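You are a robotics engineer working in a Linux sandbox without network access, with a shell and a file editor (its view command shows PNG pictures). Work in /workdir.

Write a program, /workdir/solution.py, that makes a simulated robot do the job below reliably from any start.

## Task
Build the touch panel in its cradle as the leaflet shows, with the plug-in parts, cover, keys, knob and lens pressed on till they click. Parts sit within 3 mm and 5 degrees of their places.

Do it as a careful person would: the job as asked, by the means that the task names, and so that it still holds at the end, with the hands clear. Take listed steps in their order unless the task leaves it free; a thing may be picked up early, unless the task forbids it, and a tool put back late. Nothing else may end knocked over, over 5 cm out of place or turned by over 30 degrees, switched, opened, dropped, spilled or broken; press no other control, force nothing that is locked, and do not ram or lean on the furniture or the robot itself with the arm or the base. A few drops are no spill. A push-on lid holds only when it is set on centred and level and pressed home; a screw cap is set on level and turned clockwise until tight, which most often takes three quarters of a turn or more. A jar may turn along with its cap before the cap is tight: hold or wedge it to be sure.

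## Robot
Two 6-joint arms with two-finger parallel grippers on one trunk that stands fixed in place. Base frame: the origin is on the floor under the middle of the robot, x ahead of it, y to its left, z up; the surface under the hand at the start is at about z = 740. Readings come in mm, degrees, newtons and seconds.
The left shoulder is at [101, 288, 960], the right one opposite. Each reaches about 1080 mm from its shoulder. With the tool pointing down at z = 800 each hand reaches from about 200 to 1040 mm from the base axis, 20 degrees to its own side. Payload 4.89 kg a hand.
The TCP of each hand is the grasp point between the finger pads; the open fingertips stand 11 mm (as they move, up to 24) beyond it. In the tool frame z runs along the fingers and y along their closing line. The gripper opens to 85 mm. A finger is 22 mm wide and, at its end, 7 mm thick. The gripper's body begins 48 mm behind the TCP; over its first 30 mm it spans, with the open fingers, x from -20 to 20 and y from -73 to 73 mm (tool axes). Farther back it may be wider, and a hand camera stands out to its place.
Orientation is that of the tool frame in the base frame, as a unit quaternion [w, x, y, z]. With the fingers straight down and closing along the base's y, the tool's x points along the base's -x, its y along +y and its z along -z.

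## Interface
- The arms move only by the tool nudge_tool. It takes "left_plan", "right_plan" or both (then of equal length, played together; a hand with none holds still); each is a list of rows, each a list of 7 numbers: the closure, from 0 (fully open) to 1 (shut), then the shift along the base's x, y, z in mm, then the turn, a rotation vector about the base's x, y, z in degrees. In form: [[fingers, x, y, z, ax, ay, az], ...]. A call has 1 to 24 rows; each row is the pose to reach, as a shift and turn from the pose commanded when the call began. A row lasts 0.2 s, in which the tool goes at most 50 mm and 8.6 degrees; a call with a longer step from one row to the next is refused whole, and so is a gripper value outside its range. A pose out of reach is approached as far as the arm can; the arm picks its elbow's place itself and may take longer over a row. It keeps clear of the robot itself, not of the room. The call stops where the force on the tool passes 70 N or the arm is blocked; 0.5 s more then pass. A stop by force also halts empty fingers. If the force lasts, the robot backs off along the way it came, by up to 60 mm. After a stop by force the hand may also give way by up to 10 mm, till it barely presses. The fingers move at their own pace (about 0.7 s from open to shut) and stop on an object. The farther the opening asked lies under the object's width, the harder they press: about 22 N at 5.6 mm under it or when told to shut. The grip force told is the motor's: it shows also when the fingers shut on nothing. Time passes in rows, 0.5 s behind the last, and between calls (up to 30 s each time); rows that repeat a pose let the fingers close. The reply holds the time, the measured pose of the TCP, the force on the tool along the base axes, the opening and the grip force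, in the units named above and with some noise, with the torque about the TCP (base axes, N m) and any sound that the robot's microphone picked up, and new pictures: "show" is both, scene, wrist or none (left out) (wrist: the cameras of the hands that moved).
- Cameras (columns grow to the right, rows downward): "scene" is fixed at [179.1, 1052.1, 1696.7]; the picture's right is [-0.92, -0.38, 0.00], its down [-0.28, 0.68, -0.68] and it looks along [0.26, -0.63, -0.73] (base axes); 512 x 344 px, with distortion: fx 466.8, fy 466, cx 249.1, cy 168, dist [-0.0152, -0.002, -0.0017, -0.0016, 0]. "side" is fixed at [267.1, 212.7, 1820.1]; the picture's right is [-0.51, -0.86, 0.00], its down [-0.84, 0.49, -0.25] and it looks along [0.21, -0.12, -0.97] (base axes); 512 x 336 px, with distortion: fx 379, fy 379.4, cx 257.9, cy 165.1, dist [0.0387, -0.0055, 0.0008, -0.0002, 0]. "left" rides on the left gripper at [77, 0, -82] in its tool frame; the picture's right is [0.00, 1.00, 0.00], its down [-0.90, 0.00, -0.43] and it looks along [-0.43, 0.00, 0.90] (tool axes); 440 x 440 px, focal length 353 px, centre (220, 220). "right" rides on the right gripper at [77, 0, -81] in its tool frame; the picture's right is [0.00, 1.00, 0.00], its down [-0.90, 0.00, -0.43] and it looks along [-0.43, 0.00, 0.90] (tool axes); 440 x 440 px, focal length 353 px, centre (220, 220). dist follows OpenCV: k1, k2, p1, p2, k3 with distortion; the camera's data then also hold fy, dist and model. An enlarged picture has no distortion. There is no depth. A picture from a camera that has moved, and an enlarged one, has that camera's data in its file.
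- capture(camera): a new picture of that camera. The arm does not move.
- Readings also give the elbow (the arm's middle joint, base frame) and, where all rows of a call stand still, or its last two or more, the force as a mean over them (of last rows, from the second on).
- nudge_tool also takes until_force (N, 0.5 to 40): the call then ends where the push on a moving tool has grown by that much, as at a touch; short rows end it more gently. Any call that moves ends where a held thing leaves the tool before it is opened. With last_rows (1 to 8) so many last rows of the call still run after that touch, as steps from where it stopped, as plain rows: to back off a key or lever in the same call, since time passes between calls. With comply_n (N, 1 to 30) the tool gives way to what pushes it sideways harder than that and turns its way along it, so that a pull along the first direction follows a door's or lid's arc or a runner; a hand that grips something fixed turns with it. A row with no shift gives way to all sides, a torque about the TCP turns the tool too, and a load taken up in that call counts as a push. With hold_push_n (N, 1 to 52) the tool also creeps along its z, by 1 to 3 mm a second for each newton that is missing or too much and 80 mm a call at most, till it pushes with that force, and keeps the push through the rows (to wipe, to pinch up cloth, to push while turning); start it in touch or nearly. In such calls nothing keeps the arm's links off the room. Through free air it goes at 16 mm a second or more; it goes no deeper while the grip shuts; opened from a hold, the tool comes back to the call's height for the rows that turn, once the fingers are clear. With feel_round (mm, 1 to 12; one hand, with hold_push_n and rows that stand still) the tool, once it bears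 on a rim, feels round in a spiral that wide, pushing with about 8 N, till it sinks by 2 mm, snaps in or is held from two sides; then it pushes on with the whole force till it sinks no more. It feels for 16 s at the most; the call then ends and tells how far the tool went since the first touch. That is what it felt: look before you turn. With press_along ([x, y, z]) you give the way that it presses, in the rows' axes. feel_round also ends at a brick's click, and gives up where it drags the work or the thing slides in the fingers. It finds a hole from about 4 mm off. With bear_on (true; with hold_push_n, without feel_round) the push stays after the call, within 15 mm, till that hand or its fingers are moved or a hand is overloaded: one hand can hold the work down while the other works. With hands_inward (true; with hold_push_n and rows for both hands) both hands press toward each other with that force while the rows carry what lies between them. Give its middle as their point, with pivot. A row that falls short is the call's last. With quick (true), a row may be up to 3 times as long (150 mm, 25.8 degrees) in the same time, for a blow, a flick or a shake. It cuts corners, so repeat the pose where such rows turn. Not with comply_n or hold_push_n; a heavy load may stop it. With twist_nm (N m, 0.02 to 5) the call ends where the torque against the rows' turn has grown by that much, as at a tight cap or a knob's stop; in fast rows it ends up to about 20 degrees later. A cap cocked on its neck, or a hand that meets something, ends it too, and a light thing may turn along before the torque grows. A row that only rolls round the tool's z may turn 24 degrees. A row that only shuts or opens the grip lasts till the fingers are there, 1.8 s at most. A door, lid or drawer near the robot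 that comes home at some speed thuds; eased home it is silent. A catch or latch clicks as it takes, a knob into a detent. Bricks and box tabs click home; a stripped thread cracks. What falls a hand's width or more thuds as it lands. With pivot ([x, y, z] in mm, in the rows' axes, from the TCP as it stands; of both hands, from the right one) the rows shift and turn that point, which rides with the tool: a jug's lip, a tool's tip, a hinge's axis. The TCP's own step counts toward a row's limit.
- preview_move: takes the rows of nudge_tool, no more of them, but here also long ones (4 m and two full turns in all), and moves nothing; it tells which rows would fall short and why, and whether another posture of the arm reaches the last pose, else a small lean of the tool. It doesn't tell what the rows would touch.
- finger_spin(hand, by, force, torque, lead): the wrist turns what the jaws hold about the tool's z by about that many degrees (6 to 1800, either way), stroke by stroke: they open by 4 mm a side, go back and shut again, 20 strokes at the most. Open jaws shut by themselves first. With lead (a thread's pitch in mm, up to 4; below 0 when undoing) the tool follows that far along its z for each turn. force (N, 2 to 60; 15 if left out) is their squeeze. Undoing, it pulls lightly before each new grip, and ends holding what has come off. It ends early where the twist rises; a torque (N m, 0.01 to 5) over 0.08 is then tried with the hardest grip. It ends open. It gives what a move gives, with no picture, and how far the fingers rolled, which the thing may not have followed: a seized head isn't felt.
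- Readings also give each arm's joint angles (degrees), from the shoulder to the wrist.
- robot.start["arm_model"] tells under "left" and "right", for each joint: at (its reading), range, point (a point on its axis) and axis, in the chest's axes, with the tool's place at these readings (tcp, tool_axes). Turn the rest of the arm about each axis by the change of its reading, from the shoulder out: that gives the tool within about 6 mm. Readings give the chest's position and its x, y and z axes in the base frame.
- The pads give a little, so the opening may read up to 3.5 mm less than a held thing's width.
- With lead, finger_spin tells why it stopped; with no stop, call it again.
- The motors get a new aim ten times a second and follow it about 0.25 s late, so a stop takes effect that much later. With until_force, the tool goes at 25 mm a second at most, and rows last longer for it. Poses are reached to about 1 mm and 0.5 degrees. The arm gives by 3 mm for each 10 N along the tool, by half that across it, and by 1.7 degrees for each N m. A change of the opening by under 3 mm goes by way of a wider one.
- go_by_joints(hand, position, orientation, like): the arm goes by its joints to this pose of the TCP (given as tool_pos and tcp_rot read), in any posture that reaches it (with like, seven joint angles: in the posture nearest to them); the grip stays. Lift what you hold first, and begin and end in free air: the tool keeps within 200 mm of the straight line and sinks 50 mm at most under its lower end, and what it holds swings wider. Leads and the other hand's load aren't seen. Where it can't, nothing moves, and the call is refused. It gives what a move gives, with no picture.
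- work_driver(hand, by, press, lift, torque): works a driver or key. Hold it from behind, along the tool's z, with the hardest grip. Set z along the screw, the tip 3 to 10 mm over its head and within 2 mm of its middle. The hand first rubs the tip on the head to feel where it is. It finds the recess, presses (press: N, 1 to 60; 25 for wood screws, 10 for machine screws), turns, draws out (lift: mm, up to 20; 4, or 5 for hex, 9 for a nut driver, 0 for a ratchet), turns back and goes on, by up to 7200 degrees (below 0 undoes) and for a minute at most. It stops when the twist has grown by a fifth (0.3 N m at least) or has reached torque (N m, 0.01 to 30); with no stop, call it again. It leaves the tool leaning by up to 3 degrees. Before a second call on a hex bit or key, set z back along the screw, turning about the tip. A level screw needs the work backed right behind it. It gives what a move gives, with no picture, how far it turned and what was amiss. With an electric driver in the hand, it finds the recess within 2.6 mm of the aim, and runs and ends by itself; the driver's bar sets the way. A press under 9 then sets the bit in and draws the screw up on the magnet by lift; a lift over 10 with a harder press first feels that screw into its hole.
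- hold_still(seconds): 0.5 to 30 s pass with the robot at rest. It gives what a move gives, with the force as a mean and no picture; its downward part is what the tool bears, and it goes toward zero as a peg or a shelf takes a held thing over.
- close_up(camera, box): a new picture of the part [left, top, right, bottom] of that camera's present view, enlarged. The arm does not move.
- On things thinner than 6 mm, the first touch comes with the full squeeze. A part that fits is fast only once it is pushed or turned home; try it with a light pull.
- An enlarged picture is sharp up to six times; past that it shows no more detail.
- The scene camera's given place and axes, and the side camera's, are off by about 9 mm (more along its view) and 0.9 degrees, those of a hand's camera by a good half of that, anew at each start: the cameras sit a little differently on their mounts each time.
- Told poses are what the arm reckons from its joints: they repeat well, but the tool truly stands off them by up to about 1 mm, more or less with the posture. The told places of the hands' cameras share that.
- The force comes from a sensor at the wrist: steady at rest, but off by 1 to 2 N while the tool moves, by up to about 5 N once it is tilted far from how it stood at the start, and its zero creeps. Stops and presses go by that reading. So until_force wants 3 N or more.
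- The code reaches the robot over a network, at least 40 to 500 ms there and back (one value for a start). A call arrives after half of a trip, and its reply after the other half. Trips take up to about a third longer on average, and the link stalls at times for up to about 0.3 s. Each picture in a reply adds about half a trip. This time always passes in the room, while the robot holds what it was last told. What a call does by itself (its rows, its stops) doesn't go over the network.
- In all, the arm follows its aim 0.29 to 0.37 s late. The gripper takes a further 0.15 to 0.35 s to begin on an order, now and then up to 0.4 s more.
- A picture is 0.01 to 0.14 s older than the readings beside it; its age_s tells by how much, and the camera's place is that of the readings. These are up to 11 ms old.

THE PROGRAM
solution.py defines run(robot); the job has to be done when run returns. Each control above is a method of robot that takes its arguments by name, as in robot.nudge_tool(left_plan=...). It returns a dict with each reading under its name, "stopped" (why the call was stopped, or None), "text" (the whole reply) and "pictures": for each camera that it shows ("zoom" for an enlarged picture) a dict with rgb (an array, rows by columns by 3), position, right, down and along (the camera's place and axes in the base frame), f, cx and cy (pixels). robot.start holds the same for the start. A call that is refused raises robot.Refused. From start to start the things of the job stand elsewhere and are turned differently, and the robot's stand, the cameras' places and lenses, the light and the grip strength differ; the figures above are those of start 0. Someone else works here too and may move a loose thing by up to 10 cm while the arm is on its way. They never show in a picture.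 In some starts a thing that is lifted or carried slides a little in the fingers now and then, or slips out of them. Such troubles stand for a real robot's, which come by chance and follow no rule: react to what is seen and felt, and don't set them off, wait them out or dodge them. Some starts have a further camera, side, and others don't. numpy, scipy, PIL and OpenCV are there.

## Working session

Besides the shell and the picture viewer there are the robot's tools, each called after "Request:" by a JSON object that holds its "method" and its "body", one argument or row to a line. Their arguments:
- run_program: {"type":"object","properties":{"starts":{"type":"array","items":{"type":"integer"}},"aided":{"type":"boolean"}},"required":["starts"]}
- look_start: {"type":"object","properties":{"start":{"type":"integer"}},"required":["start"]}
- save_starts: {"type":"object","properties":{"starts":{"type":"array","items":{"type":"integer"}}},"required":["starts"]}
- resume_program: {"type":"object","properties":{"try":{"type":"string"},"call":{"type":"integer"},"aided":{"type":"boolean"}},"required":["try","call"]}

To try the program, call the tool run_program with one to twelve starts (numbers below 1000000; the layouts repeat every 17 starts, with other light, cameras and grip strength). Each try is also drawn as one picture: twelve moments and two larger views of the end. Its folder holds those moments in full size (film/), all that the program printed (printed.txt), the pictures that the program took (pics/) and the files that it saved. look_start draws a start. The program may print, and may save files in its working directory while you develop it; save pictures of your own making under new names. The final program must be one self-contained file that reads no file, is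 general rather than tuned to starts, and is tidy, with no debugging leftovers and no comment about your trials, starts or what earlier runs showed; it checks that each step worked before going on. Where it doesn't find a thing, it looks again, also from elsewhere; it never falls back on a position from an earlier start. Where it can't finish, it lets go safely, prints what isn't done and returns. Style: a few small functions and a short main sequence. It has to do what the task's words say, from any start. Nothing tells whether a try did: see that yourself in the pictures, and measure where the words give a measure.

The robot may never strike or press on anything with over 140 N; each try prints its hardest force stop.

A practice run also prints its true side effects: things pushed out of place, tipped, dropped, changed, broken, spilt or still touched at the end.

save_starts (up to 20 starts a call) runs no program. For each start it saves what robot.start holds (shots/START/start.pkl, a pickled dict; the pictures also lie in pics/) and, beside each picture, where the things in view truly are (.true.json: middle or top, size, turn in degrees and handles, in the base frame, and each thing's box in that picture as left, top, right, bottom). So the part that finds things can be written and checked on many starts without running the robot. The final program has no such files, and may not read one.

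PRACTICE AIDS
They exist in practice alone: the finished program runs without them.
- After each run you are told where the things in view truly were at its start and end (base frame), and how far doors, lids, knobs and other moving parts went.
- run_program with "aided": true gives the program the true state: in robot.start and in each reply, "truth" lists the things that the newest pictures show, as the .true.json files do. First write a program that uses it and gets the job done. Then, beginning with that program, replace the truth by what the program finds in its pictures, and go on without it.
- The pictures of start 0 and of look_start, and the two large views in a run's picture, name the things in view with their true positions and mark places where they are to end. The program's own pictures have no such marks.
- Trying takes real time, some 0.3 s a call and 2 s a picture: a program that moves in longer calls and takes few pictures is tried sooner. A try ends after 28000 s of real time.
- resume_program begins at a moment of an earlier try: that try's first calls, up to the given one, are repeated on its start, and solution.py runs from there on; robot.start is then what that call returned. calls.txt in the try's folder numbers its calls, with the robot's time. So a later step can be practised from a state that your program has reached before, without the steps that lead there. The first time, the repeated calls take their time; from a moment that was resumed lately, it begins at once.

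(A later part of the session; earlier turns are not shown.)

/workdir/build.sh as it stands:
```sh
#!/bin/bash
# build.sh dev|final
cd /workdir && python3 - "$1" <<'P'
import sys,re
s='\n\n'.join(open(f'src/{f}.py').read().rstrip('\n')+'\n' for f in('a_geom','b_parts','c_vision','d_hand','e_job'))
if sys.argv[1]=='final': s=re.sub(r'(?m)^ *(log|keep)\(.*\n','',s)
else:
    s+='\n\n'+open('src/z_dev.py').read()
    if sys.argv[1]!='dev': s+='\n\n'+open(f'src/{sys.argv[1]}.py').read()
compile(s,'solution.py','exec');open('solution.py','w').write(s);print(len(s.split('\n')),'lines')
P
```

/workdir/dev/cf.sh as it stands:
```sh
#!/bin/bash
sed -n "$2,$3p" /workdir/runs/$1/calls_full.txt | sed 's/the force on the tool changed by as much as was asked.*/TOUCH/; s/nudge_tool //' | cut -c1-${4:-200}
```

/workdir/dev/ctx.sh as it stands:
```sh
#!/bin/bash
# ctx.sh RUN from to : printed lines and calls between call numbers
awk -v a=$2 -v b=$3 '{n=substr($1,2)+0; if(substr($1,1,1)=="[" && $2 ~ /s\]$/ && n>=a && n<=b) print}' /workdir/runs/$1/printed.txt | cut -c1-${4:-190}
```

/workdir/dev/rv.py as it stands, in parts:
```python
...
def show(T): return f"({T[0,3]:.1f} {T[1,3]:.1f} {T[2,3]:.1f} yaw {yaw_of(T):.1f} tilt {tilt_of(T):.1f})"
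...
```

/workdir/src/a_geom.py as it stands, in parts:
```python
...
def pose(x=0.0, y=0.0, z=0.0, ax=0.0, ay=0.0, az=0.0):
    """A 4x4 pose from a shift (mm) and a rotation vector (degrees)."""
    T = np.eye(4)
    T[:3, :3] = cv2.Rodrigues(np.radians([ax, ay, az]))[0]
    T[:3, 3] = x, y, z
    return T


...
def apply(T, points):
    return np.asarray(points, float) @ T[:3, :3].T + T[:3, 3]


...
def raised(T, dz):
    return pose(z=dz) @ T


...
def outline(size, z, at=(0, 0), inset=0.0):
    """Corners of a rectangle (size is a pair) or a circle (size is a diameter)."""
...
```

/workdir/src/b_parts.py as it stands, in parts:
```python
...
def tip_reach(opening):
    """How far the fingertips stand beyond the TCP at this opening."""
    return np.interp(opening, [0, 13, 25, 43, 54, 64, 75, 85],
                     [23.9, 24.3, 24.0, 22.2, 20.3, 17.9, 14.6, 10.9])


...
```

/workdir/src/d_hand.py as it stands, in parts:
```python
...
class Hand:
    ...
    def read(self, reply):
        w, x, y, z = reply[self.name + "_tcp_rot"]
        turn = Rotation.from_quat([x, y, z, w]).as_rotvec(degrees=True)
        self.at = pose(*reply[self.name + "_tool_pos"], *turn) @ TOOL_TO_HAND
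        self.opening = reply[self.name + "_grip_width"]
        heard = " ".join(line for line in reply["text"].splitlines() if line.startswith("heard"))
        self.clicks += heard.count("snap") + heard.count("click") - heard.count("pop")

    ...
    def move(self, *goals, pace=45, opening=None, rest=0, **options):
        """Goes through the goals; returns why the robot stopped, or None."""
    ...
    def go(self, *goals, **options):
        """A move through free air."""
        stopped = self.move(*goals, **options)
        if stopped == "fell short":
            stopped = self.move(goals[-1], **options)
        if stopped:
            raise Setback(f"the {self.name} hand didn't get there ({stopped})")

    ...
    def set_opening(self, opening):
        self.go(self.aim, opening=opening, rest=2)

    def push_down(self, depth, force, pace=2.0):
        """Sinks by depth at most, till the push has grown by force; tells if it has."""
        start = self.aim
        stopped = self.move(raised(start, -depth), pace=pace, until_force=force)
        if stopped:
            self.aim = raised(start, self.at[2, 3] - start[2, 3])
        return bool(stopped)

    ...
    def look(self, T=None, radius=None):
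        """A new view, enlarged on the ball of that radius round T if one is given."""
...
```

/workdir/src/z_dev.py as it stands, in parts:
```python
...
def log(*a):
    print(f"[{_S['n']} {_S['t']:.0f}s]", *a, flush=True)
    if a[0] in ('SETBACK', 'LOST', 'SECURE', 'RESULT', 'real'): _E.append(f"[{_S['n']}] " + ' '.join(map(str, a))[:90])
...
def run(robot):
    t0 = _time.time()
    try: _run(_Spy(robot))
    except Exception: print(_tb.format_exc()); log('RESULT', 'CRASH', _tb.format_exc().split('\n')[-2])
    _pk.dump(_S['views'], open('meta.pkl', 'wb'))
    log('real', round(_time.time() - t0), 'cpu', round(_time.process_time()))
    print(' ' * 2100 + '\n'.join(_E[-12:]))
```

View /workdir/runs/010_start1/film.png

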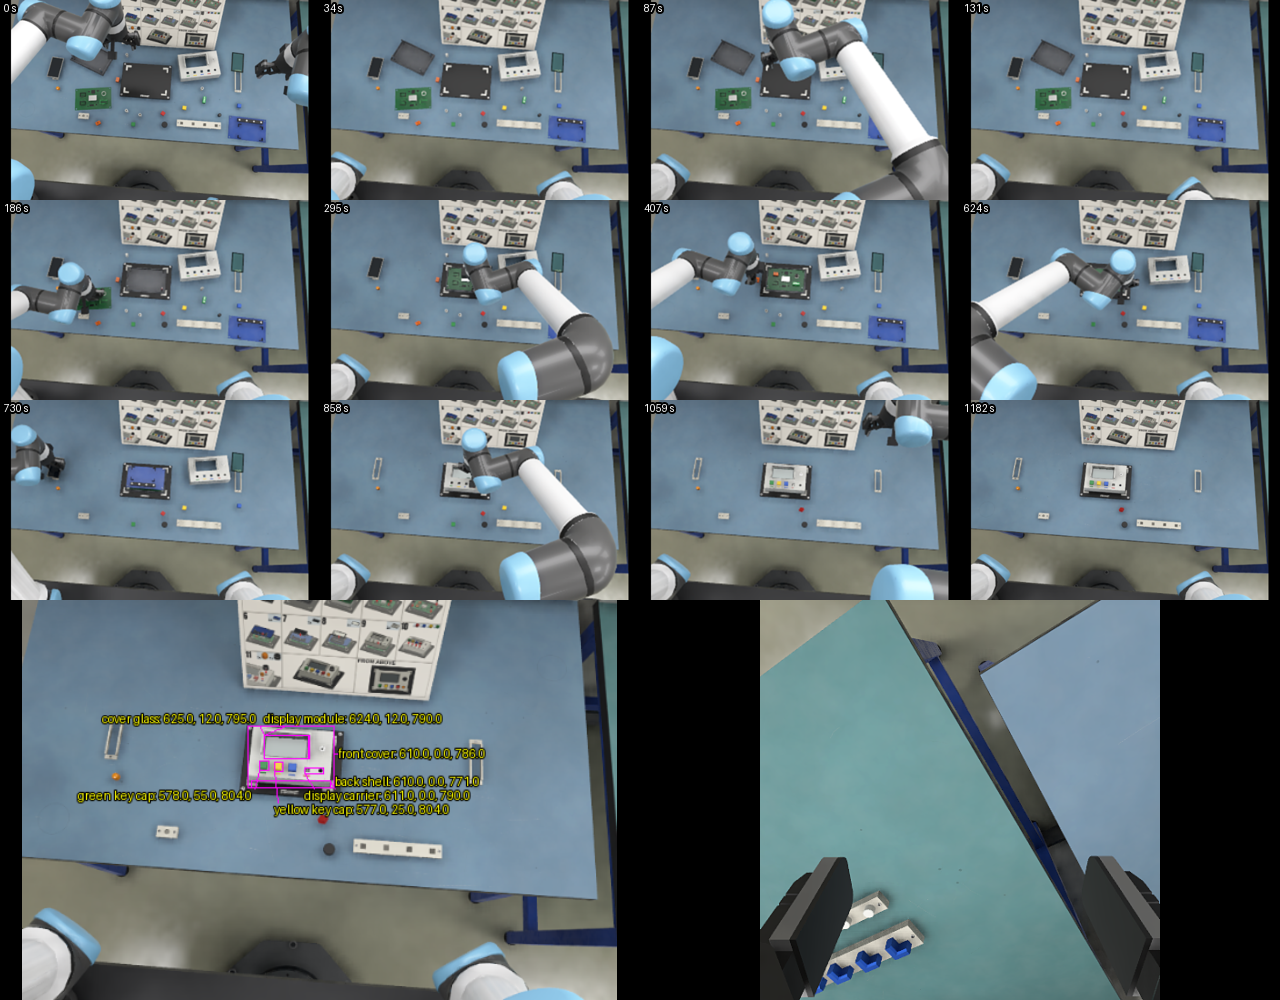

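```bash
cd /workdir && for r in 1 4; do echo == $r; grep -n "SETBACK\|LOST\|left the\|thud" runs/010_start$r/printed.txt | head -20; done; grep -c "=====" runs/010_start*/printed.txt; grep -h "left the" runs/0*/calls_full.txt | cut -c1-220; cat src/x_pop.py; cat dev/cam.py | head -60
```

```text
== 1
82:[212 376s] SETBACK relay the left hand didn't get there (fell short)
268:[578 1040s]    >> stopped in row 8 (right hand): the held thing left the tool; the commanded pose is now the measured one
269:[578 1040s] SETBACK red key cap it slipped in the fingers
270:[579 1042s] LOST red key cap (506.5 -66.1 824.1 yaw 11.5 tilt 0.2) 3.8
278:[662 1175s] SETBACK red key cap it isn't in sight
282:                                                                                                                                                                                                                                                                                                                                                                                                                                                                                                                                                                                                                                                                                                                                                                                                                                                                                                                                                                                                                                                                                                                                                                                                                                                                                                                                                                                                                                                                                                                                                                                                                                                                                                                                                                        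                                                                                                                                                                                                                                                                                                                                                                                                            [212] SETBACK relay the left hand didn't get there (fell short)
283:[578] SETBACK red key cap it slipped in the fingers
284:[579] LOST red key cap (506.5 -66.1 824.1 yaw 11.5 tilt 0.2) 3.8
285:[662] SETBACK red key cap it isn't in sight
== 4
10:[83 126s] SETBACK back shell it slipped in the fingers
11:[84 127s]    >> stopped in row 2 (left hand): the held thing left the tool; the commanded pose is now the measured one
12:[84 127s] LOST back shell (572.8 318.8 817.2 yaw -89.8 tilt 0.2) 0.0
234:[526 754s] SETBACK blue key cap it slipped in the fingers
235:[527 755s]    >> stopped in row 2 (right hand): the held thing left the tool; the commanded pose is now the measured one
236:[527 755s] LOST blue key cap (320.7 -302.6 825.8 yaw 71.7 tilt 0.2) 4.5
238:[560 764s] SETBACK blue key cap no grasp of it is in reach
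240:[593 774s] SETBACK blue key cap no grasp of it is in reach
242:[626 784s] SETBACK blue key cap no grasp of it is in reach
246:                                                                                                                                                                                                                                                                                                                                                                                                                                                                                                                                                                                                                                                                                                                                                                                                                                                                                                                                                                                                                                                                                                                                                                                                                                                                                                                                                                                                                                                                                                                                                                                                                                                                                                                                                                                                                                                                                                                                                                                                                                                                                                                                                                                    [83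] SETBACK back shell it slipped in the fingers
247:[84] LOST back shell (572.8 318.8 817.2 yaw -89.8 tilt 0.2) 0.0
248:[526] SETBACK blue key cap it slipped in the fingers
249:[527] LOST blue key cap (320.7 -302.6 825.8 yaw 71.7 tilt 0.2) 4.5
250:[560] SETBACK blue key cap no grasp of it is in reach
251:[593] SETBACK blue key cap no grasp of it is in reach
252:[626] SETBACK blue key cap no grasp of it is in reach
runs/010_start0/printed.txt:20
runs/010_start1/printed.txt:18
runs/010_start10/printed.txt:20
runs/010_start11/printed.txt:13
runs/010_start12/printed.txt:10
runs/010_start2/printed.txt:4
runs/010_start3/printed.txt:13
runs/010_start4/printed.txt:17
runs/010_start5/printed.txt:20
runs/010_start6/printed.txt:1
runs/010_start8/printed.txt:12
runs/010_start9/printed.txt:20
607 974.3 nudge_tool right 3 [0.51, 0.0, 0.0, 0.0, 0.0, 0.0, 0.0] {} -> [547.6, -343.8, 768.3] [0.6, -0.3, 1.4] 41.9 0.6 ['stopped in row 3 (right hand): the held thing left the tool; the commanded pose is now the measur
578 1040.0 nudge_tool right 17 [0.95, 105.71, 47.07, 0.05, -0.19, -1.0, 121.58] {} -> [506.4, -66.1, 854.9] [-0.4, 0.5, 0.8] 3.8 0.1 ['stopped in row 8 (right hand): the held thing left the tool; the commanded pose is no
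424 670.1 nudge_tool right 2 [0.41, 0.0, 0.0, 15.0, -0.0, 0.0, -0.0] {} -> [499.1, -436.6, 771.6] [0.6, 0.6, 0.6] 49.6 0.0 ['stopped in row 2 (right hand): the held thing left the tool; the commanded pose is now the meas
84 127.1 nudge_tool left 4 [1.0, 0.0, 0.0, 0.0, 0.0, 0.0, 0.0] {} -> [520.6, 318.7, 845.9] [-0.1, -0.3, -0.3] 0.0 18.5 ['stopped in row 2 (left hand): the held thing left the tool; the commanded pose is now the measured 
527 755.0 nudge_tool right 4 [0.95, 0.0, 0.0, 0.0, 0.0, 0.0, 0.0] {} -> [320.8, -301.9, 856.3] [-0.2, -0.1, -0.1] 4.5 0.0 ['stopped in row 2 (right hand): the held thing left the tool; the commanded pose is now the measu
def _run(robot):
    hand = Hand(robot, 'left')
    cover = pose(559.6, 101.3, 758.4, az=-89.8)
    def force(): return robot.hold_still(seconds=1)['left_force']
    def pull(name, x, y, tips, width, yaw=0):
        T = cover @ pose(x, y, tips + tip_reach(width), az=yaw)
        hand.go(raised(T, 40), raised(T, 12), opening=width + 8, rest=2)
        hand.settle(raised(T, 12))
        hand.push_down(12, 4, 2)
        f0 = force()
        hand.set_opening(width - 12)
        log(name, 'gripped', hand.opening, f0, force()); hand.look()
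        for dz in (2, 5, 9):
            hand.go(raised(T, dz), pace=1)
            log(name, dz, force())
        hand.look()
        hand.push_down(12, 3, 0.5)
        log(name, 'down', step_between(T, hand.at).round(2))
        hand.push_down(6, 6, 0.5)
        log(name, 'down', step_between(T, hand.at).round(2))
        hand.set_opening(width + 6)
        hand.go(raised(T, 40))
    pull('knob', 64, 14, 49, 24.4)
    pull('cover', 0, 42, 44, 4)
    pull('red', 36, -33, 44.5, 16)
    pull('green', -54, -33, 44.5, 16)
import json,numpy as np,cv2
def load(path):
    path=path.replace('.png','').replace('.json','')
    c=json.load(open(path+'.json'))
    c={k:(np.array(v,float) if isinstance(v,list) else v) for k,v in c.items()}
    c['rgb']=cv2.imread(path+'.png')[...,::-1].copy()
    return c
def ray(c,u,v):
    d=c['along']+c['right']*(u-c['cx'])/c['f']+c['down']*(v-c['cy'])/c.get('fy',c['f'])
    return d/np.linalg.norm(d)
def onz(c,u,v,z):
    d=ray(c,u,v); return c['position']+d*(z-c['position'][2])/d[2]
def proj(c,P):
    d=np.asarray(P,float)-c['position']; z=d@c['along']
    return np.stack([c['cx']+c['f']*(d@c['right'])/z,c['cy']+c.get('fy',c['f'])*(d@c['down'])/z],-1)
def sheet(ims,cols,path,labels=None):
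    ims=[i.copy() for i in ims]
    h=max(i.shape[0] for i in ims); w=max(i.shape[1] for i in ims)
    out=[]
    for k,i in enumerate(ims):
        o=np.zeros((h,w,3),np.uint8); o[:i.shape[0],:i.shape[1]]=i if i.ndim==3 else i[...,None]
        if labels: cv2.putText(o,str(labels[k]),(3,14),0,0.5,(255,255,0),1,cv2.LINE_AA)
        out.append(o)
    while len(out)%cols: out.append(np.zeros((h,w,3),np.uint8))
    cv2.imwrite(path,np.vstack([np.hstack(out[r:r+cols]) for r in range(0,len(out),cols)])[...,::-1])
def ortho(c,centre,yaw,z,w,h,s):
    """top view: image right = part x (yaw), image up = part y"""
    a=np.radians(yaw);ex=np.array([np.cos(a),np.sin(a),0]);ey=np.array([-np.sin(a),np.cos(a),0])
    X,Y=np.meshgrid((np.arange(int(w*s))+.5)/s-w/2,h/2-(np.arange(int(h*s))+.5)/s)
    P=np.array([centre[0],centre[1],z])+X[...,None]*ex+Y[...,None]*ey
    uv=proj(c,P).astype(np.float32)-0.5
    return cv2.remap(c['rgb'],uv[...,0],uv[...,1],cv2.INTER_CUBIC)
def grid(im,w,h,s,step=10,o=(0,0)):
    im=im.copy()
    for x in range(-int(w/2//step)*step,int(w/2)+1,step):
        u=int(round((x+w/2)*s)); cv2.line(im,(u,0),(u,8),(255,255,0),1); cv2.putText(im,str(x+o[0]),(u-10,20),0,0.35,(255,255,0),1)
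        for y in range(-int(h/2//step)*step,int(h/2)+1,step):
            v=int(round((h/2-y)*s)); cv2.circle(im,(u,v),1,(255,0,0),-1)
    for y in range(-int(h/2//step)*step,int(h/2)+1,step):
        v=int(round((h/2-y)*s)); cv2.putText(im,str(y+o[1]),(0,v+3),0,0.35,(255,255,0),1)
    return im
```

```bash
cd /workdir && for r in 8 3 11; do echo == $r; grep "^\[[0-9]* [0-9]*s\]" runs/010_start$r/printed.txt | awk '/===== display module/{p=1} p' | grep "=====\|pane\|grasp\|gripped\|BUMP\|SETB" | cut -c1-170 | head -24; done
```

```text
== 8
[455 642s] ===== display module
[460 654s] pane [0.63, 0.62, 0.59, 0.87, 0.87, 0.87, 0.55, 0.63, 0.64] (659.2 597.4 740.9 yaw 170.1 tilt 0.5)
[461 654s] grasp left 4.56 (670.9 595.5 761.3 yaw -9.9 tilt 0.5) (624.5 149.0 806.5 yaw -90.1 tilt 0.0) 54
[464 665s] BUMP [-0.1  0.3 -4.3 -0.3 -0.3  0.1]
[465 666s] SETBACK display module something is in the way of the fingers
[473 673s] pane [0.7, 0.74, 0.73, 0.63, 0.88, 0.85, 0.69, 0.76, 0.73] (659.1 597.0 740.6 yaw 170.0 tilt 0.3)
[474 673s] grasp left 5.65 (637.4 600.8 761.1 yaw -10.0 tilt 0.3) (624.6 183.0 806.7 yaw -90.1 tilt 0.0) 54
[477 681s] BUMP [-0.3  0.3 -4.8 -0.3 -0.2  0. ]
[478 682s] SETBACK display module something is in the way of the fingers
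[486 690s] pane [0.73, 0.77, 0.79, 0.78, 0.88, 0.79, 0.73, 0.81, 0.77] (658.9 597.2 741.6 yaw 170.0 tilt 0.1)
[487 690s] grasp left 7.1 (658.9 597.2 761.1 yaw -10.0 tilt 0.1) (624.5 161.0 805.6 yaw -90.1 tilt 0.0) 54
[490 697s] BUMP [-0.5 -0.  -4.7 -0.  -0.4  0. ]
[491 698s] SETBACK display module something is in the way of the fingers
[499 706s] pane [0.66, 0.75, 0.78, 0.52, 0.86, 0.83, 0.68, 0.75, 0.73] (659.3 597.1 740.8 yaw 170.0 tilt 0.3)
[500 706s] grasp left 6.99 (680.8 593.3 761.1 yaw -10.0 tilt 0.3) (624.5 139.0 806.3 yaw -90.1 tilt 0.0) 54
[504 715s] BUMP [ 0.  -0.2 -4.6 -0.1  0.1 -0.1]
[506 718s] gripped 42.5 54 [ 0.34 -0.22 -7.84  0.06  0.09 -0.12]
[506 718s] SETBACK display module the fingers didn't close on it
== 3
[363 559s] ===== display module
[369 574s] pane [0.66, 0.92, 0.67, 0.56, 0.64, 0.57, 0.59, 0.55, 0.52] (549.6 431.3 745.9 yaw -0.5 tilt 10.5)
[370 574s] grasp left 0.4 (549.8 434.7 766.8 yaw -0.5 tilt 10.5) (522.8 11.9 807.1 yaw -90.1 tilt 0.0) 54
[377 588s] gripped 54.0 54 [-0.24 -0.06 -0.81 -0.07  0.19 -0.13]
[392 610s] ===== cover glass
[398 627s] pane [0.56, 0.77, 0.74, 0.54, 0.66, 0.74, 0.55, 0.44, 0.65] (478.9 -436.9 743.4 yaw 167.6 tilt 9.2)
[399 627s] grasp right 0.92 (466.6 -437.2 765.9 yaw -12.4 tilt 9.2) (522.6 1.3 815.4 yaw 89.8 tilt 0.0) 54
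[404 639s] gripped 40.9 54 [-0.25  0.66 -2.46  0.07  0.06  0.01]
[404 639s] SETBACK cover glass the fingers didn't close on it
[413 649s] pane [0.71, 0.8, 0.76, 0.64, 0.79, 0.79, 0.59, 0.72, 0.57] (480.0 -430.6 743.3 yaw 166.7 tilt 9.5)
[414 649s] grasp right 1.0 (500.7 -438.7 766.1 yaw -13.3 tilt 9.5) (522.6 35.3 815.7 yaw 89.8 tilt 0.0) 54
[421 664s] gripped 43.1 54 [-0.79  0.12 -2.26 -0.13  0.24 -0.21]
[421 664s] SETBACK cover glass the fingers didn't close on it
== 11
[372 714s] ===== display module
[378 733s] pane [0.6, 0.75, 0.59, 0.89, 0.89, 0.64, 0.89, 0.87, 0.57] (496.3 450.7 742.1 yaw 2.9 tilt 3.3)
[379 733s] grasp left 0.45 (495.3 450.4 762.1 yaw 2.9 tilt 3.3) (574.9 63.0 806.1 yaw -89.8 tilt 0.1) 54
[383 746s] gripped 54.0 54 [ 0.33  0.55 -0.35 -0.36  0.19  0.28]
[401 778s] ===== cover glass
[407 797s] pane [0.43, 0.83, 0.32, 0.32, 0.31, 0.23, 0.36, 0.33, 0.23] (636.4 -370.5 746.2 yaw -174.4 tilt 14.1)
[408 797s] grasp right 0.37 (637.0 -375.1 768.9 yaw 5.6 tilt 14.1) (573.4 62.9 816.1 yaw 90.2 tilt 0.0) 54
[413 813s] gripped 42.4 54 [-0.79  0.72 -1.9   0.    0.12  0.2 ]
[413 813s] SETBACK cover glass the fingers didn't close on it
[421 824s] pane [0.52, 0.57, 0.49, 0.78, 0.6, 0.52, 0.83, 0.8, 0.58] (637.2 -368.8 744.5 yaw 5.6 tilt 14.3)
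[422 824s] grasp right 0.37 (637.4 -373.4 769.0 yaw 5.6 tilt 14.3) (572.9 62.9 818.0 yaw 90.2 tilt 0.0) 54
[427 838s] gripped 42.4 54 [-0.56  1.06 -2.16 -0.06 -0.22  0.13]
[427 838s] SETBACK cover glass the fingers didn't close on it
[435 849s] pane [0.5, 0.55, 0.51, 0.75, 0.55, 0.51, 0.8, 0.79, 0.57] (637.3 -367.6 744.8 yaw 5.6 tilt 14.5)
[436 849s] grasp right 0.37 (637.6 -372.3 769.1 yaw 5.6 tilt 14.5) (572.9 62.9 817.8 yaw 90.2 tilt 0.0) 54
[441 864s] gripped 42.4 54 [-0.71  0.36 -2.45 -0.07 -0.03 -0.25]
[441 864s] SETBACK cover glass the fingers didn't close on it
[449 875s] pane [0.51, 0.52, 0.48, 0.68, 0.54, 0.49, 0.77, 0.74, 0.54] (637.0 -366.5 745.6 yaw 5.6 tilt 15.4)
[450 875s] grasp right 0.37 (637.4 -371.5 769.6 yaw 5.6 tilt 15.4) (572.9 62.9 817.5 yaw 90.2 tilt 0.0) 54
[457 892s] gripped 42.4 54 [-0.7   0.38 -2.33  0.04 -0.21 -0.19]
[457 892s] SETBACK cover glass the fingers didn't close on it
```

```bash
cd /workdir && python3 dev/rv.py 3 440 010_start8 456-463 010_start3 393-403 010_start11 402-411
```

```text
(no output)
```

View /workdir/view/s.png

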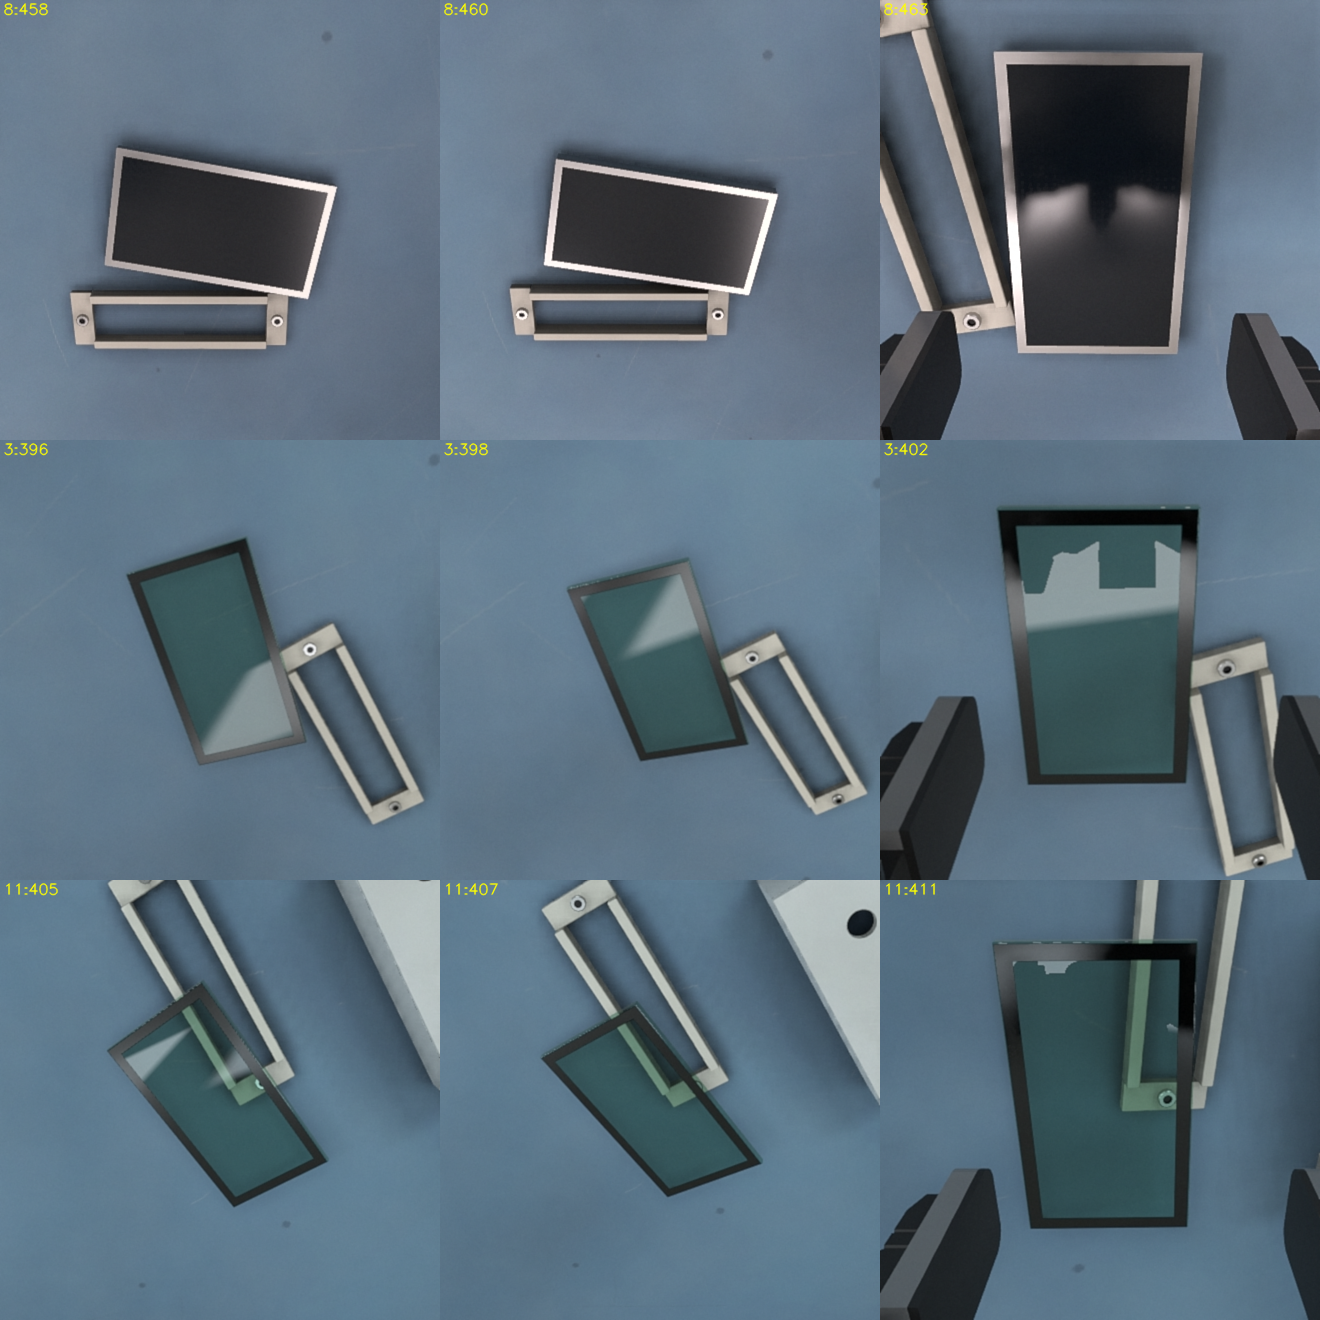

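```bash
cd /workdir && cat > src/x_drag.py <<'E'
def _run(robot):
    hand = Hand(robot, 'right')
    hand.closure = 1 - hand.opening / 85
    def force(): return robot.hold_still(seconds=1)['right_force']
    hover = hand.at
    log('hover', show(hover), hand.opening, force())
    def low(): return apply(hand.at, outline((22, hand.opening + 14), -tip_reach(hand.opening)))[:, 2].min().round(2)
    for back in (2.6, 1.8):
        hand.go(hover, opening=62, rest=2)
        hand.push_down(40, 4, 4)
        log('near', show(hand.at), low(), force())
        log('touch', hand.push_down(12, 3, 0.7), show(hand.at), low(), hand.opening, force())
        hand.go(raised(hand.aim, back))
        log('backed', low(), force())
        hand.set_opening(42)
        log('closed', hand.opening, low(), force()); hand.look()
        hand.move(raised(hand.aim, 4), pace=2)
        log('lifted', hand.opening, low(), force()); hand.look()
        hand.move(raised(hand.aim, -3.5), pace=2)
        hand.move(hand.aim, opening=62, rest=2); hand.move(hand.aim, opening=62, rest=2)
    top = pose(636.5, -371, 800, az=95.6)
    hand.go(raised(hover, 30), raised(top, 40), opening=25, rest=2)
    hand.go(top)
    log('touch', hand.push_down(40, 3, 1.5), show(hand.at), low(), force()); hand.look()
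    log('drag', hand.move(pose(0, -45) @ hand.aim, pace=3, hold_push_n=4), show(hand.at), low(), force()); hand.look()
    hand.aim = hand.at
    hand.go(raised(hand.aim, 120), opening=85); hand.look()
E
./build.sh x_drag
```

```text
1230 lines
```

Request:
{"method": "resume_program", "body": {
  "try": "010_start11",
  "call": 411
}}

```text
start 11: the program ran to its end; ended at 895 s after 44 calls; force stops 0; side effects: none; picture: runs/011_start11/film.png
truly, at the start (base frame, mm): back shell middle [626.0, 280.0, 761.0], turned -77.0 degrees; circuit board middle [474.0, 298.0, 747.0], turned -89.0 degrees; spacer middle [416.0, 110.0, 751.0], turned -55.0 degrees; spacer middle [383.0, 94.0, 751.0], turned 123.0 degrees; spacer middle [427.0, 67.0, 751.0], turned -119.0 degrees; spacer middle [454.0, 177.0, 751.0], turned 171.0 degrees; display carrier middle [469.0, -168.0, 746.0], turned -89.0 degrees; display module middle [496.0, 450.0, 746.0], turned 3.0 degrees; cover glass middle [636.0, -371.0, 748.0], turned 6.0 degrees; relay middle [346.0, 196.0, 748.0], turned 39.0 degrees; relay middle [404.0, 459.0, 748.0], turned 137.0 degrees; terminal block middle [666.0, -75.0, 748.0], turned -40.0 degrees; buzzer middle [427.0, -42.0, 747.0], turned -73.0 degrees; front cover middle [620.0, -201.0, 768.0], turned -88.0 degrees; green key cap middle [462.0, -433.0, 748.0], turned 7.0 degrees; yellow key cap middle [429.0, 23.0, 748.0], turned -57.0 degrees
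truly, at the end (base frame, mm): back shell middle [560.0, 50.0, 771.0], turned -90.0 degrees; circuit board middle [559.0, 50.0, 767.0], turned -90.0 degrees; spacer middle [602.0, -22.0, 773.0], turned -68.0 degrees; spacer middle [517.0, -22.0, 773.0], turned 76.0 degrees; spacer middle [602.0, 122.0, 773.0], turned -109.0 degrees; spacer middle [518.0, 122.0, 773.0], turned -173.0 degrees; display carrier middle [559.0, 50.0, 790.0], turned -90.0 degrees; display module middle [573.0, 62.0, 790.0], turned -90.0 degrees; cover glass middle [637.0, -402.0, 741.0], turned 6.0 degrees; relay middle [578.0, 94.0, 770.0], turned 90.0 degrees; terminal block middle [540.0, 4.0, 770.0], turned 90.0 degrees; buzzer middle [578.0, 4.0, 769.0], turned -57.0 degrees; front cover middle [620.0, -201.0, 768.0], turned -88.0 degrees; green key cap middle [462.0, -433.0, 748.0], turned 7.0 degrees; yellow key cap middle [429.0, 23.0, 748.0], turned -57.0 degrees; blue key cap middle [503.0, -424.0, 748.0], turned -101.0 degrees
w 5.2 tilt 14.1) 739.64 62.4 [-0.7, 0.0, 0.4]
[25 856s] backed 741.37 [-0.1, -0.4, -0.6]
[27 861s] closed 40.4 742.72 [-0.8, -2.4, 6.1]
[30 866s] lifted 42.0 743.79 [-0.3, -0.5, -0.6]
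[38 884s] touch True (636.7 -371.3 775.0 yaw 95.9 tilt 0.2) 750.99 [-0.3, -0.2, 0.1]
[41 892s] drag fell short (637.1 -416.5 766.9 yaw 95.9 tilt 0.2) 742.84 [0.1, 0.7, 4.4]
[44 894s] real 44 cpu 1
                                                                                                                                                                                                                                                                                                                                                                                                                                                                                                                                                                                                                                                                                                                                                                                                                                                                                                                                                                                                                                                                                                                                                                                                                                                                                                                                                                                                                                                                                                                                                                                                                                                                                                                                                                                                                                                                                                                                                                                                                                                                                                                                                                                    [44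] real 44 cpu 1
```

```bash
cd /workdir && dev/ctx.sh 011_start11 0 50 | grep -v ">>"; python3 dev/rv.py 4 330 011_start11 1-50
```

```text
[2 809s] hover (637.2 -374.6 814.0 yaw 5.2 tilt 14.2) 64.0 [-0.9, -0.6, -0.5]
[5 816s] near (636.9 -375.3 773.9 yaw 5.2 tilt 14.2) 746.77 [-0.4, -0.7, -0.3]
[7 822s] touch True (636.7 -375.1 766.8 yaw 5.2 tilt 14.1) 739.74 62.4 [-0.6, 0.0, 0.6]
[9 825s] backed 741.77 [-0.3, -0.5, -0.6]
[11 830s] closed 42.8 742.22 [-0.3, -1.4, 4.1]
[14 834s] lifted 42.4 744.86 [-0.3, -1.0, -0.2]
[21 847s] near (637.3 -374.9 773.7 yaw 5.2 tilt 14.2) 746.57 [-0.6, -0.4, 0.0]
[23 853s] touch True (636.5 -375.0 766.7 yaw 5.2 tilt 14.1) 739.64 62.4 [-0.7, 0.0, 0.4]
[25 856s] backed 741.37 [-0.1, -0.4, -0.6]
[27 861s] closed 40.4 742.72 [-0.8, -2.4, 6.1]
[30 866s] lifted 42.0 743.79 [-0.3, -0.5, -0.6]
[38 884s] touch True (636.7 -371.3 775.0 yaw 95.9 tilt 0.2) 750.99 [-0.3, -0.2, 0.1]
[41 892s] drag fell short (637.1 -416.5 766.9 yaw 95.9 tilt 0.2) 742.84 [0.1, 0.7, 4.4]
[44 894s] real 44 cpu 1Traceback (most recent call last):
  File "/workdir/dev/rv.py", line 27, in <module>
    if 'start' in a: r=Run(a);continue
                       ~~~^^^
  File "/workdir/dev/rv.py", line 16, in __init__
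    s.ns=[n for n in s.m if n];assert len(fs)==len(s.ns),(len(fs),len(s.ns));s.f=dict(zip(s.ns,fs))
                                      ^^^^^^^^^^^^^^^^^^
AssertionError: (9, 8)
```

View /workdir/view/s.png

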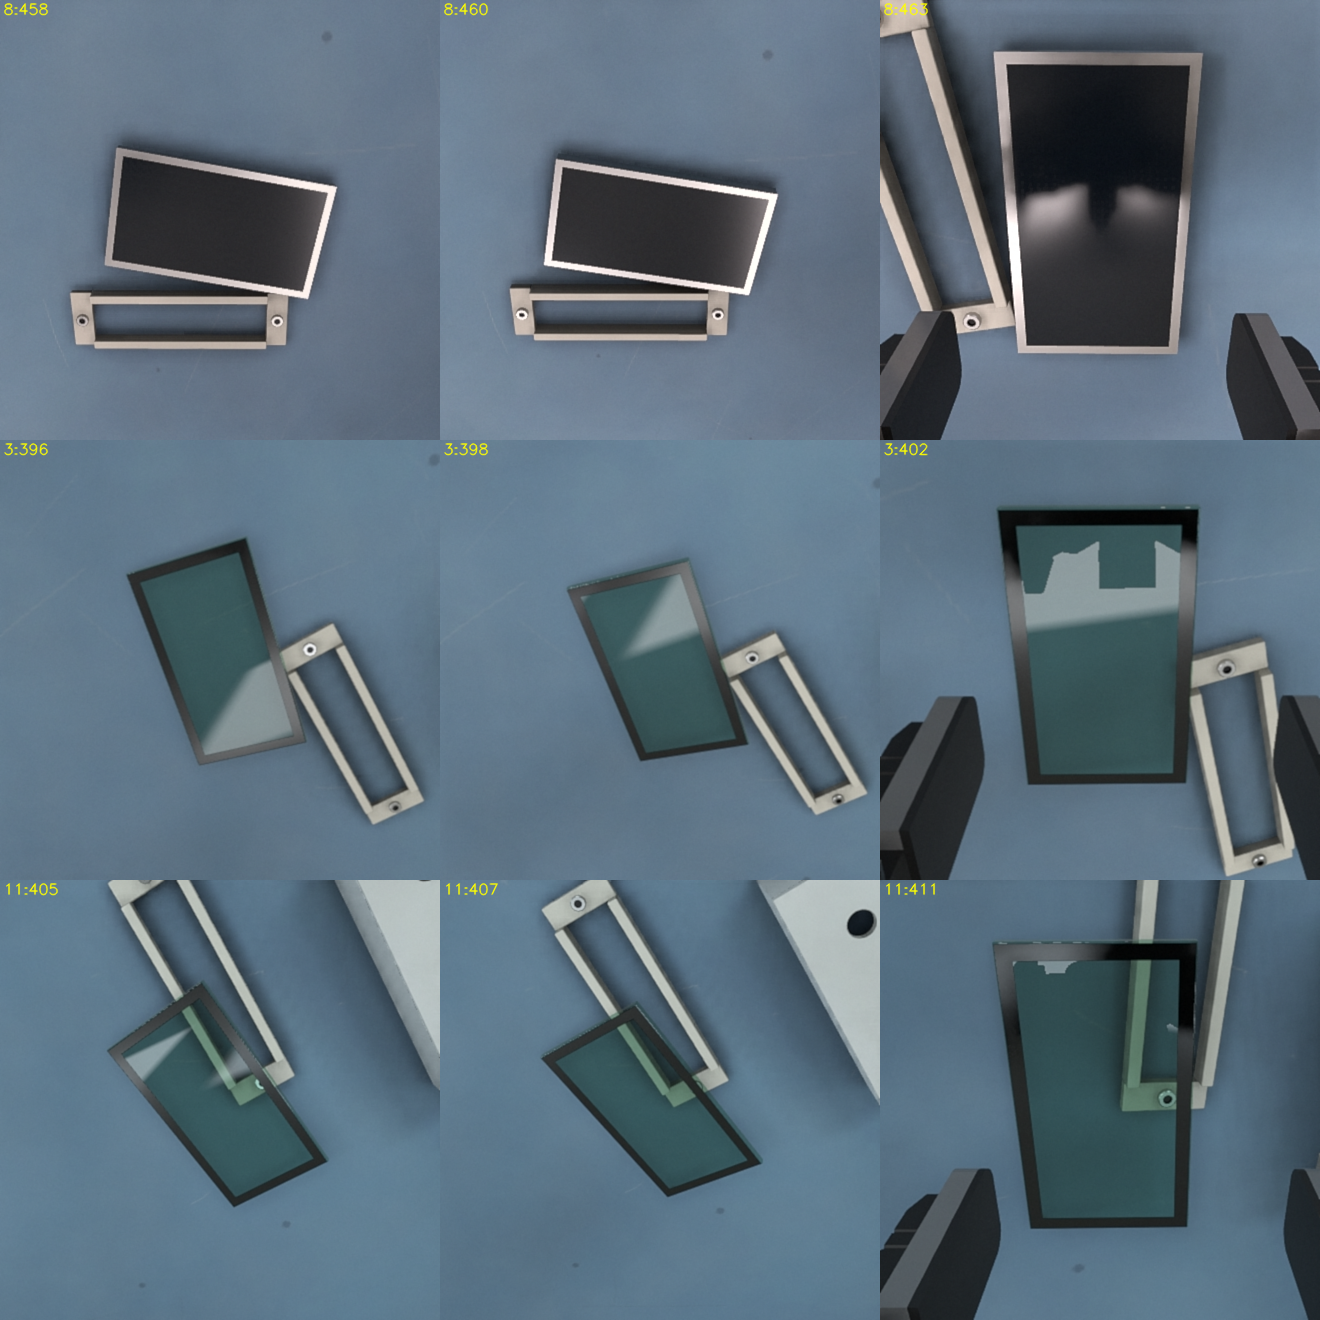

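```bash
cd /workdir && ls runs/011_start11/pics | grep png; python3 - <<'E'
s=open('dev/rv.py').read()
s=s.replace("s.ns=[n for n in s.m if n];assert","s.ns=[n for n in s.m if n];fs=fs[len(fs)-len(s.ns):];assert")
open('dev/rv.py','w').write(s)
E
cat > src/x_drag.py <<'E'
def _run(robot):
    hand = Hand(robot, 'right')
    def force(): return robot.hold_still(seconds=1)['right_force']
    hover = pose(637, -402, 775, az=6)
    def low(): return apply(hand.at, outline((22, hand.opening + 14), -tip_reach(hand.opening)))[:, 2].min().round(2)
    hand.go(raised(hover, 60), opening=62, rest=2); hand.look()
    for back in (4.0, 3.4, 2.8, 2.2, 1.5, 0.8):
        hand.go(hover, opening=62, rest=2)
        log('touch', hand.push_down(20, 3, 1.5), show(hand.at), low(), hand.opening, force())
        hand.go(raised(hand.aim, back))
        hand.set_opening(42)
        log(back, 'closed', hand.opening, low(), force())
        hand.move(raised(hand.aim, 6), pace=2)
        log('lifted', hand.opening, low(), force()); hand.look()
        hand.move(raised(hand.aim, -5.5), pace=2)
        hand.move(hand.aim, opening=62, rest=2); hand.move(hand.aim, opening=62, rest=2)
E
sed -i "s/print(' ' \* 2100 + /print('.' * 0 + '\\\\n' * 2100 + /" src/z_dev.py; tail -2 src/z_dev.py; ./build.sh x_drag; tail -3 runs/011_start11/calls.txt | cut -c1-100
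```

```text
463_zoom.png
464_right.png
475_right.png
479_right.png
492_right.png
495_right.png
504_right.png
507_right.png
509_right.png
    log('real', round(_time.time() - t0), 'cpu', round(_time.process_time()))
    print('.' * 0 + '\n' * 2100 + '\n'.join(_E[-12:]))
1219 lines
453 892.0 s capture
454 894.5 s nudge_tool
455 894.9 s capture
```

```bash
cd /workdir && sed -i "s/print('.' \* 0 + '\\\\n' \* 2100 + /print(' ' * 2100 + /" src/z_dev.py; tail -1 src/z_dev.py; ./build.sh x_drag
```

```text
    print(' ' * 2100 + '\n'.join(_E[-12:]))
1219 lines
```

Request:
{"method": "resume_program", "body": {
  "try": "011_start11",
  "call": 455
}}

```text
start 11: the program ran to its end; ended at 1039 s after 74 calls; force stops 0; side effects: none; picture: runs/012_start11/film.png
truly, at the start (base frame, mm): back shell middle [626.0, 280.0, 761.0], turned -77.0 degrees; circuit board middle [474.0, 298.0, 747.0], turned -89.0 degrees; spacer middle [416.0, 110.0, 751.0], turned -55.0 degrees; spacer middle [383.0, 94.0, 751.0], turned 123.0 degrees; spacer middle [427.0, 67.0, 751.0], turned -119.0 degrees; spacer middle [454.0, 177.0, 751.0], turned 171.0 degrees; display carrier middle [469.0, -168.0, 746.0], turned -89.0 degrees; display module middle [496.0, 450.0, 746.0], turned 3.0 degrees; cover glass middle [636.0, -371.0, 748.0], turned 6.0 degrees; relay middle [346.0, 196.0, 748.0], turned 39.0 degrees; relay middle [404.0, 459.0, 748.0], turned 137.0 degrees; terminal block middle [666.0, -75.0, 748.0], turned -40.0 degrees; buzzer middle [427.0, -42.0, 747.0], turned -73.0 degrees; front cover middle [620.0, -201.0, 768.0], turned -88.0 degrees; green key cap middle [462.0, -433.0, 748.0], turned 7.0 degrees; yellow key cap middle [429.0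, 23.0, 748.0], turned -57.0 degrees
truly, at the end (base frame, mm): back shell middle [560.0, 50.0, 771.0], turned -90.0 degrees; circuit board middle [559.0, 50.0, 767.0], turned -90.0 degrees; display carrier middle [559.0, 50.0, 790.0], turned -90.0 degrees; display module middle [573.0, 62.0, 790.0], turned -90.0 degrees; cover glass middle [637.0, -398.0, 741.0], turned 6.0 degrees; front cover middle [620.0, -201.0, 768.0], turned -88.0 degrees; green key cap middle [462.0, -433.0, 748.0], turned 7.0 degrees; yellow key cap middle [429.0, 23.0, 748.0], turned -57.0 degrees; blue key cap middle [503.0, -424.0, 748.0], turned -101.0 degrees; red key cap middle [342.0, -53.0, 748.0], turned -116.0 degrees; rotary knob middle [332.0, 150.0, 748.0], turned -108.0 degrees; lamp lens middle [572.0, 544.0, 749.0], turned 1.0 degrees; touch panel leaflet middle [832.0, -40.0, 873.0], turned -96.0 degrees
636.3 -402.2 761.8 yaw 6.0 tilt 0.4) 743.27 62.4 [-0.1, -0.1, 0.0]
[56 1006s] 1.5 closed 42.4 742.69 [-0.3, 0.1, 4.1]
[58 1010s] lifted 42.4 747.05 [0.4, -0.2, -0.4]
[65 1023s] touch True (636.9 -402.2 764.4 yaw 6.0 tilt 0.4) 745.87 62.4 [0.1, 0.1, -0.5]
[68 1029s] 0.8 closed 42.4 742.91 [-0.2, -0.1, 0.2]
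[70 1032s] lifted 42.4 748.71 [-0.2, -0.2, -0.5]
[74 1039s] real 59 cpu 1
                                                                                                                                                                                                                                                                                                                                                                                                                                                                                                                                                                                                                                                                                                                                                                                                                                                                                                                                                                                                                                                                                                                                                                                                                                                                                                                                                                                                                                                                                                                                                                                                                                                                                                                                                                                                                                                                                                                                                                                                                                                                                                                                                                                    [74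] real 59 cpu 1
```

```bash
cd /workdir && dev/ctx.sh 012_start11 0 150 | cut -c1-120
```

```text
[5 907s] touch True (636.4 -402.4 761.8 yaw 6.0 tilt 0.4) 743.27 62.4 [0.0, 0.4, -0.1]
[8 912s] 4.0 closed 42.4 743.55 [0.3, 0.2, -0.5]
[10 916s] lifted 42.4 749.35 [0.1, -0.4, -0.9]
[17 929s] touch True (636.6 -402.2 761.7 yaw 6.0 tilt 0.4) 743.17 62.4 [-0.2, -0.2, 0.1]
[20 935s] 3.4 closed 42.4 742.71 [-0.2, -0.4, 0.9]
[22 939s] lifted 42.4 748.25 [-0.2, 0.1, -0.7]
[29 952s] touch True (636.6 -402.2 763.9 yaw 6.0 tilt 0.4) 745.37 62.4 [0.1, -0.2, -0.2]
[32 957s] 2.8 closed 42.4 744.75 [-0.2, -0.3, -0.3]
[34 961s] lifted 42.4 750.35 [0.3, -0.4, -0.5]
[41 974s] touch True (636.5 -402.2 764.2 yaw 6.0 tilt 0.4) 745.67 62.4 [0.0, 0.2, -0.1]
[44 979s] 2.2 closed 42.4 743.85 [0.0, -0.2, 0.2]
[46 983s] lifted 42.4 750.05 [-0.4, 0.0, -0.7]
[53 997s] touch True (636.3 -402.2 761.8 yaw 6.0 tilt 0.4) 743.27 62.4 [-0.1, -0.1, 0.0]
[56 1006s] 1.5 closed 42.4 742.69 [-0.3, 0.1, 4.1]
[58 1010s] lifted 42.4 747.05 [0.4, -0.2, -0.4]
[65 1023s] touch True (636.9 -402.2 764.4 yaw 6.0 tilt 0.4) 745.87 62.4 [0.1, 0.1, -0.5]
[68 1029s] 0.8 closed 42.4 742.91 [-0.2, -0.1, 0.2]
[70 1032s] lifted 42.4 748.71 [-0.2, -0.2, -0.5]
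[74 1039s] real 59 cpu 1
```

```bash
cd /workdir && sed -i 's/pose(637, -402, 775/pose(637, -398.5, 775/; s/push_down(20, 3, 1.5)/push_down(20, 4, 1.5)/; s/opening=62/opening=64/g' src/x_drag.py && ./build.sh x_drag; dev/cf.sh 012_start11 26 29
```

```text
1219 lines
26 944.9 right 3 [0.27, 0.0, 0.0, 0.0, 0.0, 0.0, 0.0] {} -> [636.4, -402.0, 765.4] [0.0, -0.4, -0.6] 62.4 0.0 []
27 946.5 right 3 [0.27, 0.0, 0.0, 9.4, 0.0, 0.0, -0.0] {} -> [636.2, -401.9, 774.8] [-0.1, -0.6, -0.6] 62.4 0.1 []
28 949.5 right 14 [0.27, 0.0, 0.0, -20.0, 0.0, 0.0, 0.0] {'until_force': 3} -> [636.6, -402.2, 763.9] [0.2, 0.0, 0.1] 62.4 0.0 ["stopped in row 10 (right hand): TOUCH
29 951.5 hold_still  0  {'seconds': 1} -> [636.6, -402.1, 764.0] [0.1, -0.2, -0.2] 62.4 0.0 []
```

Request:
{"method": "resume_program", "body": {
  "try": "011_start11",
  "call": 455
}}

```text
start 11: the program ran to its end; ended at 1033 s after 74 calls; force stops 0; side effects: none; picture: runs/013_start11/film.png
truly, at the start (base frame, mm): back shell middle [626.0, 280.0, 761.0], turned -77.0 degrees; circuit board middle [474.0, 298.0, 747.0], turned -89.0 degrees; spacer middle [416.0, 110.0, 751.0], turned -55.0 degrees; spacer middle [383.0, 94.0, 751.0], turned 123.0 degrees; spacer middle [427.0, 67.0, 751.0], turned -119.0 degrees; spacer middle [454.0, 177.0, 751.0], turned 171.0 degrees; display carrier middle [469.0, -168.0, 746.0], turned -89.0 degrees; display module middle [496.0, 450.0, 746.0], turned 3.0 degrees; cover glass middle [636.0, -371.0, 748.0], turned 6.0 degrees; relay middle [346.0, 196.0, 748.0], turned 39.0 degrees; relay middle [404.0, 459.0, 748.0], turned 137.0 degrees; terminal block middle [666.0, -75.0, 748.0], turned -40.0 degrees; buzzer middle [427.0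, -42.0, 747.0], turned -73.0 degrees; front cover middle [620.0, -201.0, 768.0], turned -88.0 degrees; green key cap middle [462.0, -433.0, 748.0], turned 7.0 degrees; yellow key cap middle [429.0, 23.0, 748.0], turned -57.0 degrees
truly, at the end (base frame, mm): back shell middle [560.0, 50.0, 771.0], turned -90.0 degrees; circuit board middle [559.0, 50.0, 767.0], turned -90.0 degrees; display carrier middle [559.0, 50.0, 790.0], turned -90.0 degrees; display module middle [573.0, 62.0, 790.0], turned -90.0 degrees; cover glass middle [637.0, -402.0, 741.0], turned 6.0 degrees; front cover middle [620.0, -201.0, 768.0], turned -88.0 degrees; green key cap middle [462.0, -433.0, 748.0], turned 7.0 degrees; yellow key cap middle [429.0, 23.0, 748.0], turned -57.0 degrees; blue key cap middle [503.0, -424.0, 748.0], turned -101.0 degrees; red key cap middle [342.0, -53.0, 748.0], turned -116.0 degrees; rotary knob middle [332.0, 150.0, 748.0], turned -108.0 degrees; lamp lens middle [572.0, 544.0, 749.0], turned 1.0 degrees; touch panel leaflet middle [832.0, -40.0, 873.0], turned -96.0 degrees
(636.9 -398.8 766.0 yaw 6.0 tilt 0.4) 747.95 64.4 [0.0, -0.1, 0.4]
[56 1001s] 1.5 closed 42.4 744.39 [0.0, -0.3, -0.2]
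[58 1005s] lifted 42.4 750.73 [0.3, 0.2, -0.7]
[65 1018s] touch True (636.9 -398.9 765.8 yaw 6.0 tilt 0.4) 747.75 64.4 [0.2, -0.4, 0.4]
[68 1023s] 0.8 closed 42.4 743.69 [-0.2, 0.0, -0.7]
[70 1027s] lifted 42.4 750.23 [-0.2, -0.1, -0.4]
[74 1033s] real 60 cpu 1
                                                                                                                                                                                                                                                                                                                                                                                                                                                                                                                                                                                                                                                                                                                                                                                                                                                                                                                                                                                                                                                                                                                                                                                                                                                                                                                                                                                                                                                                                                                                                                                                                                                                                                                                                                                                                                                                                                                                                                                                                                                                                                                                                                                    [74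] real 60 cpu 1
```

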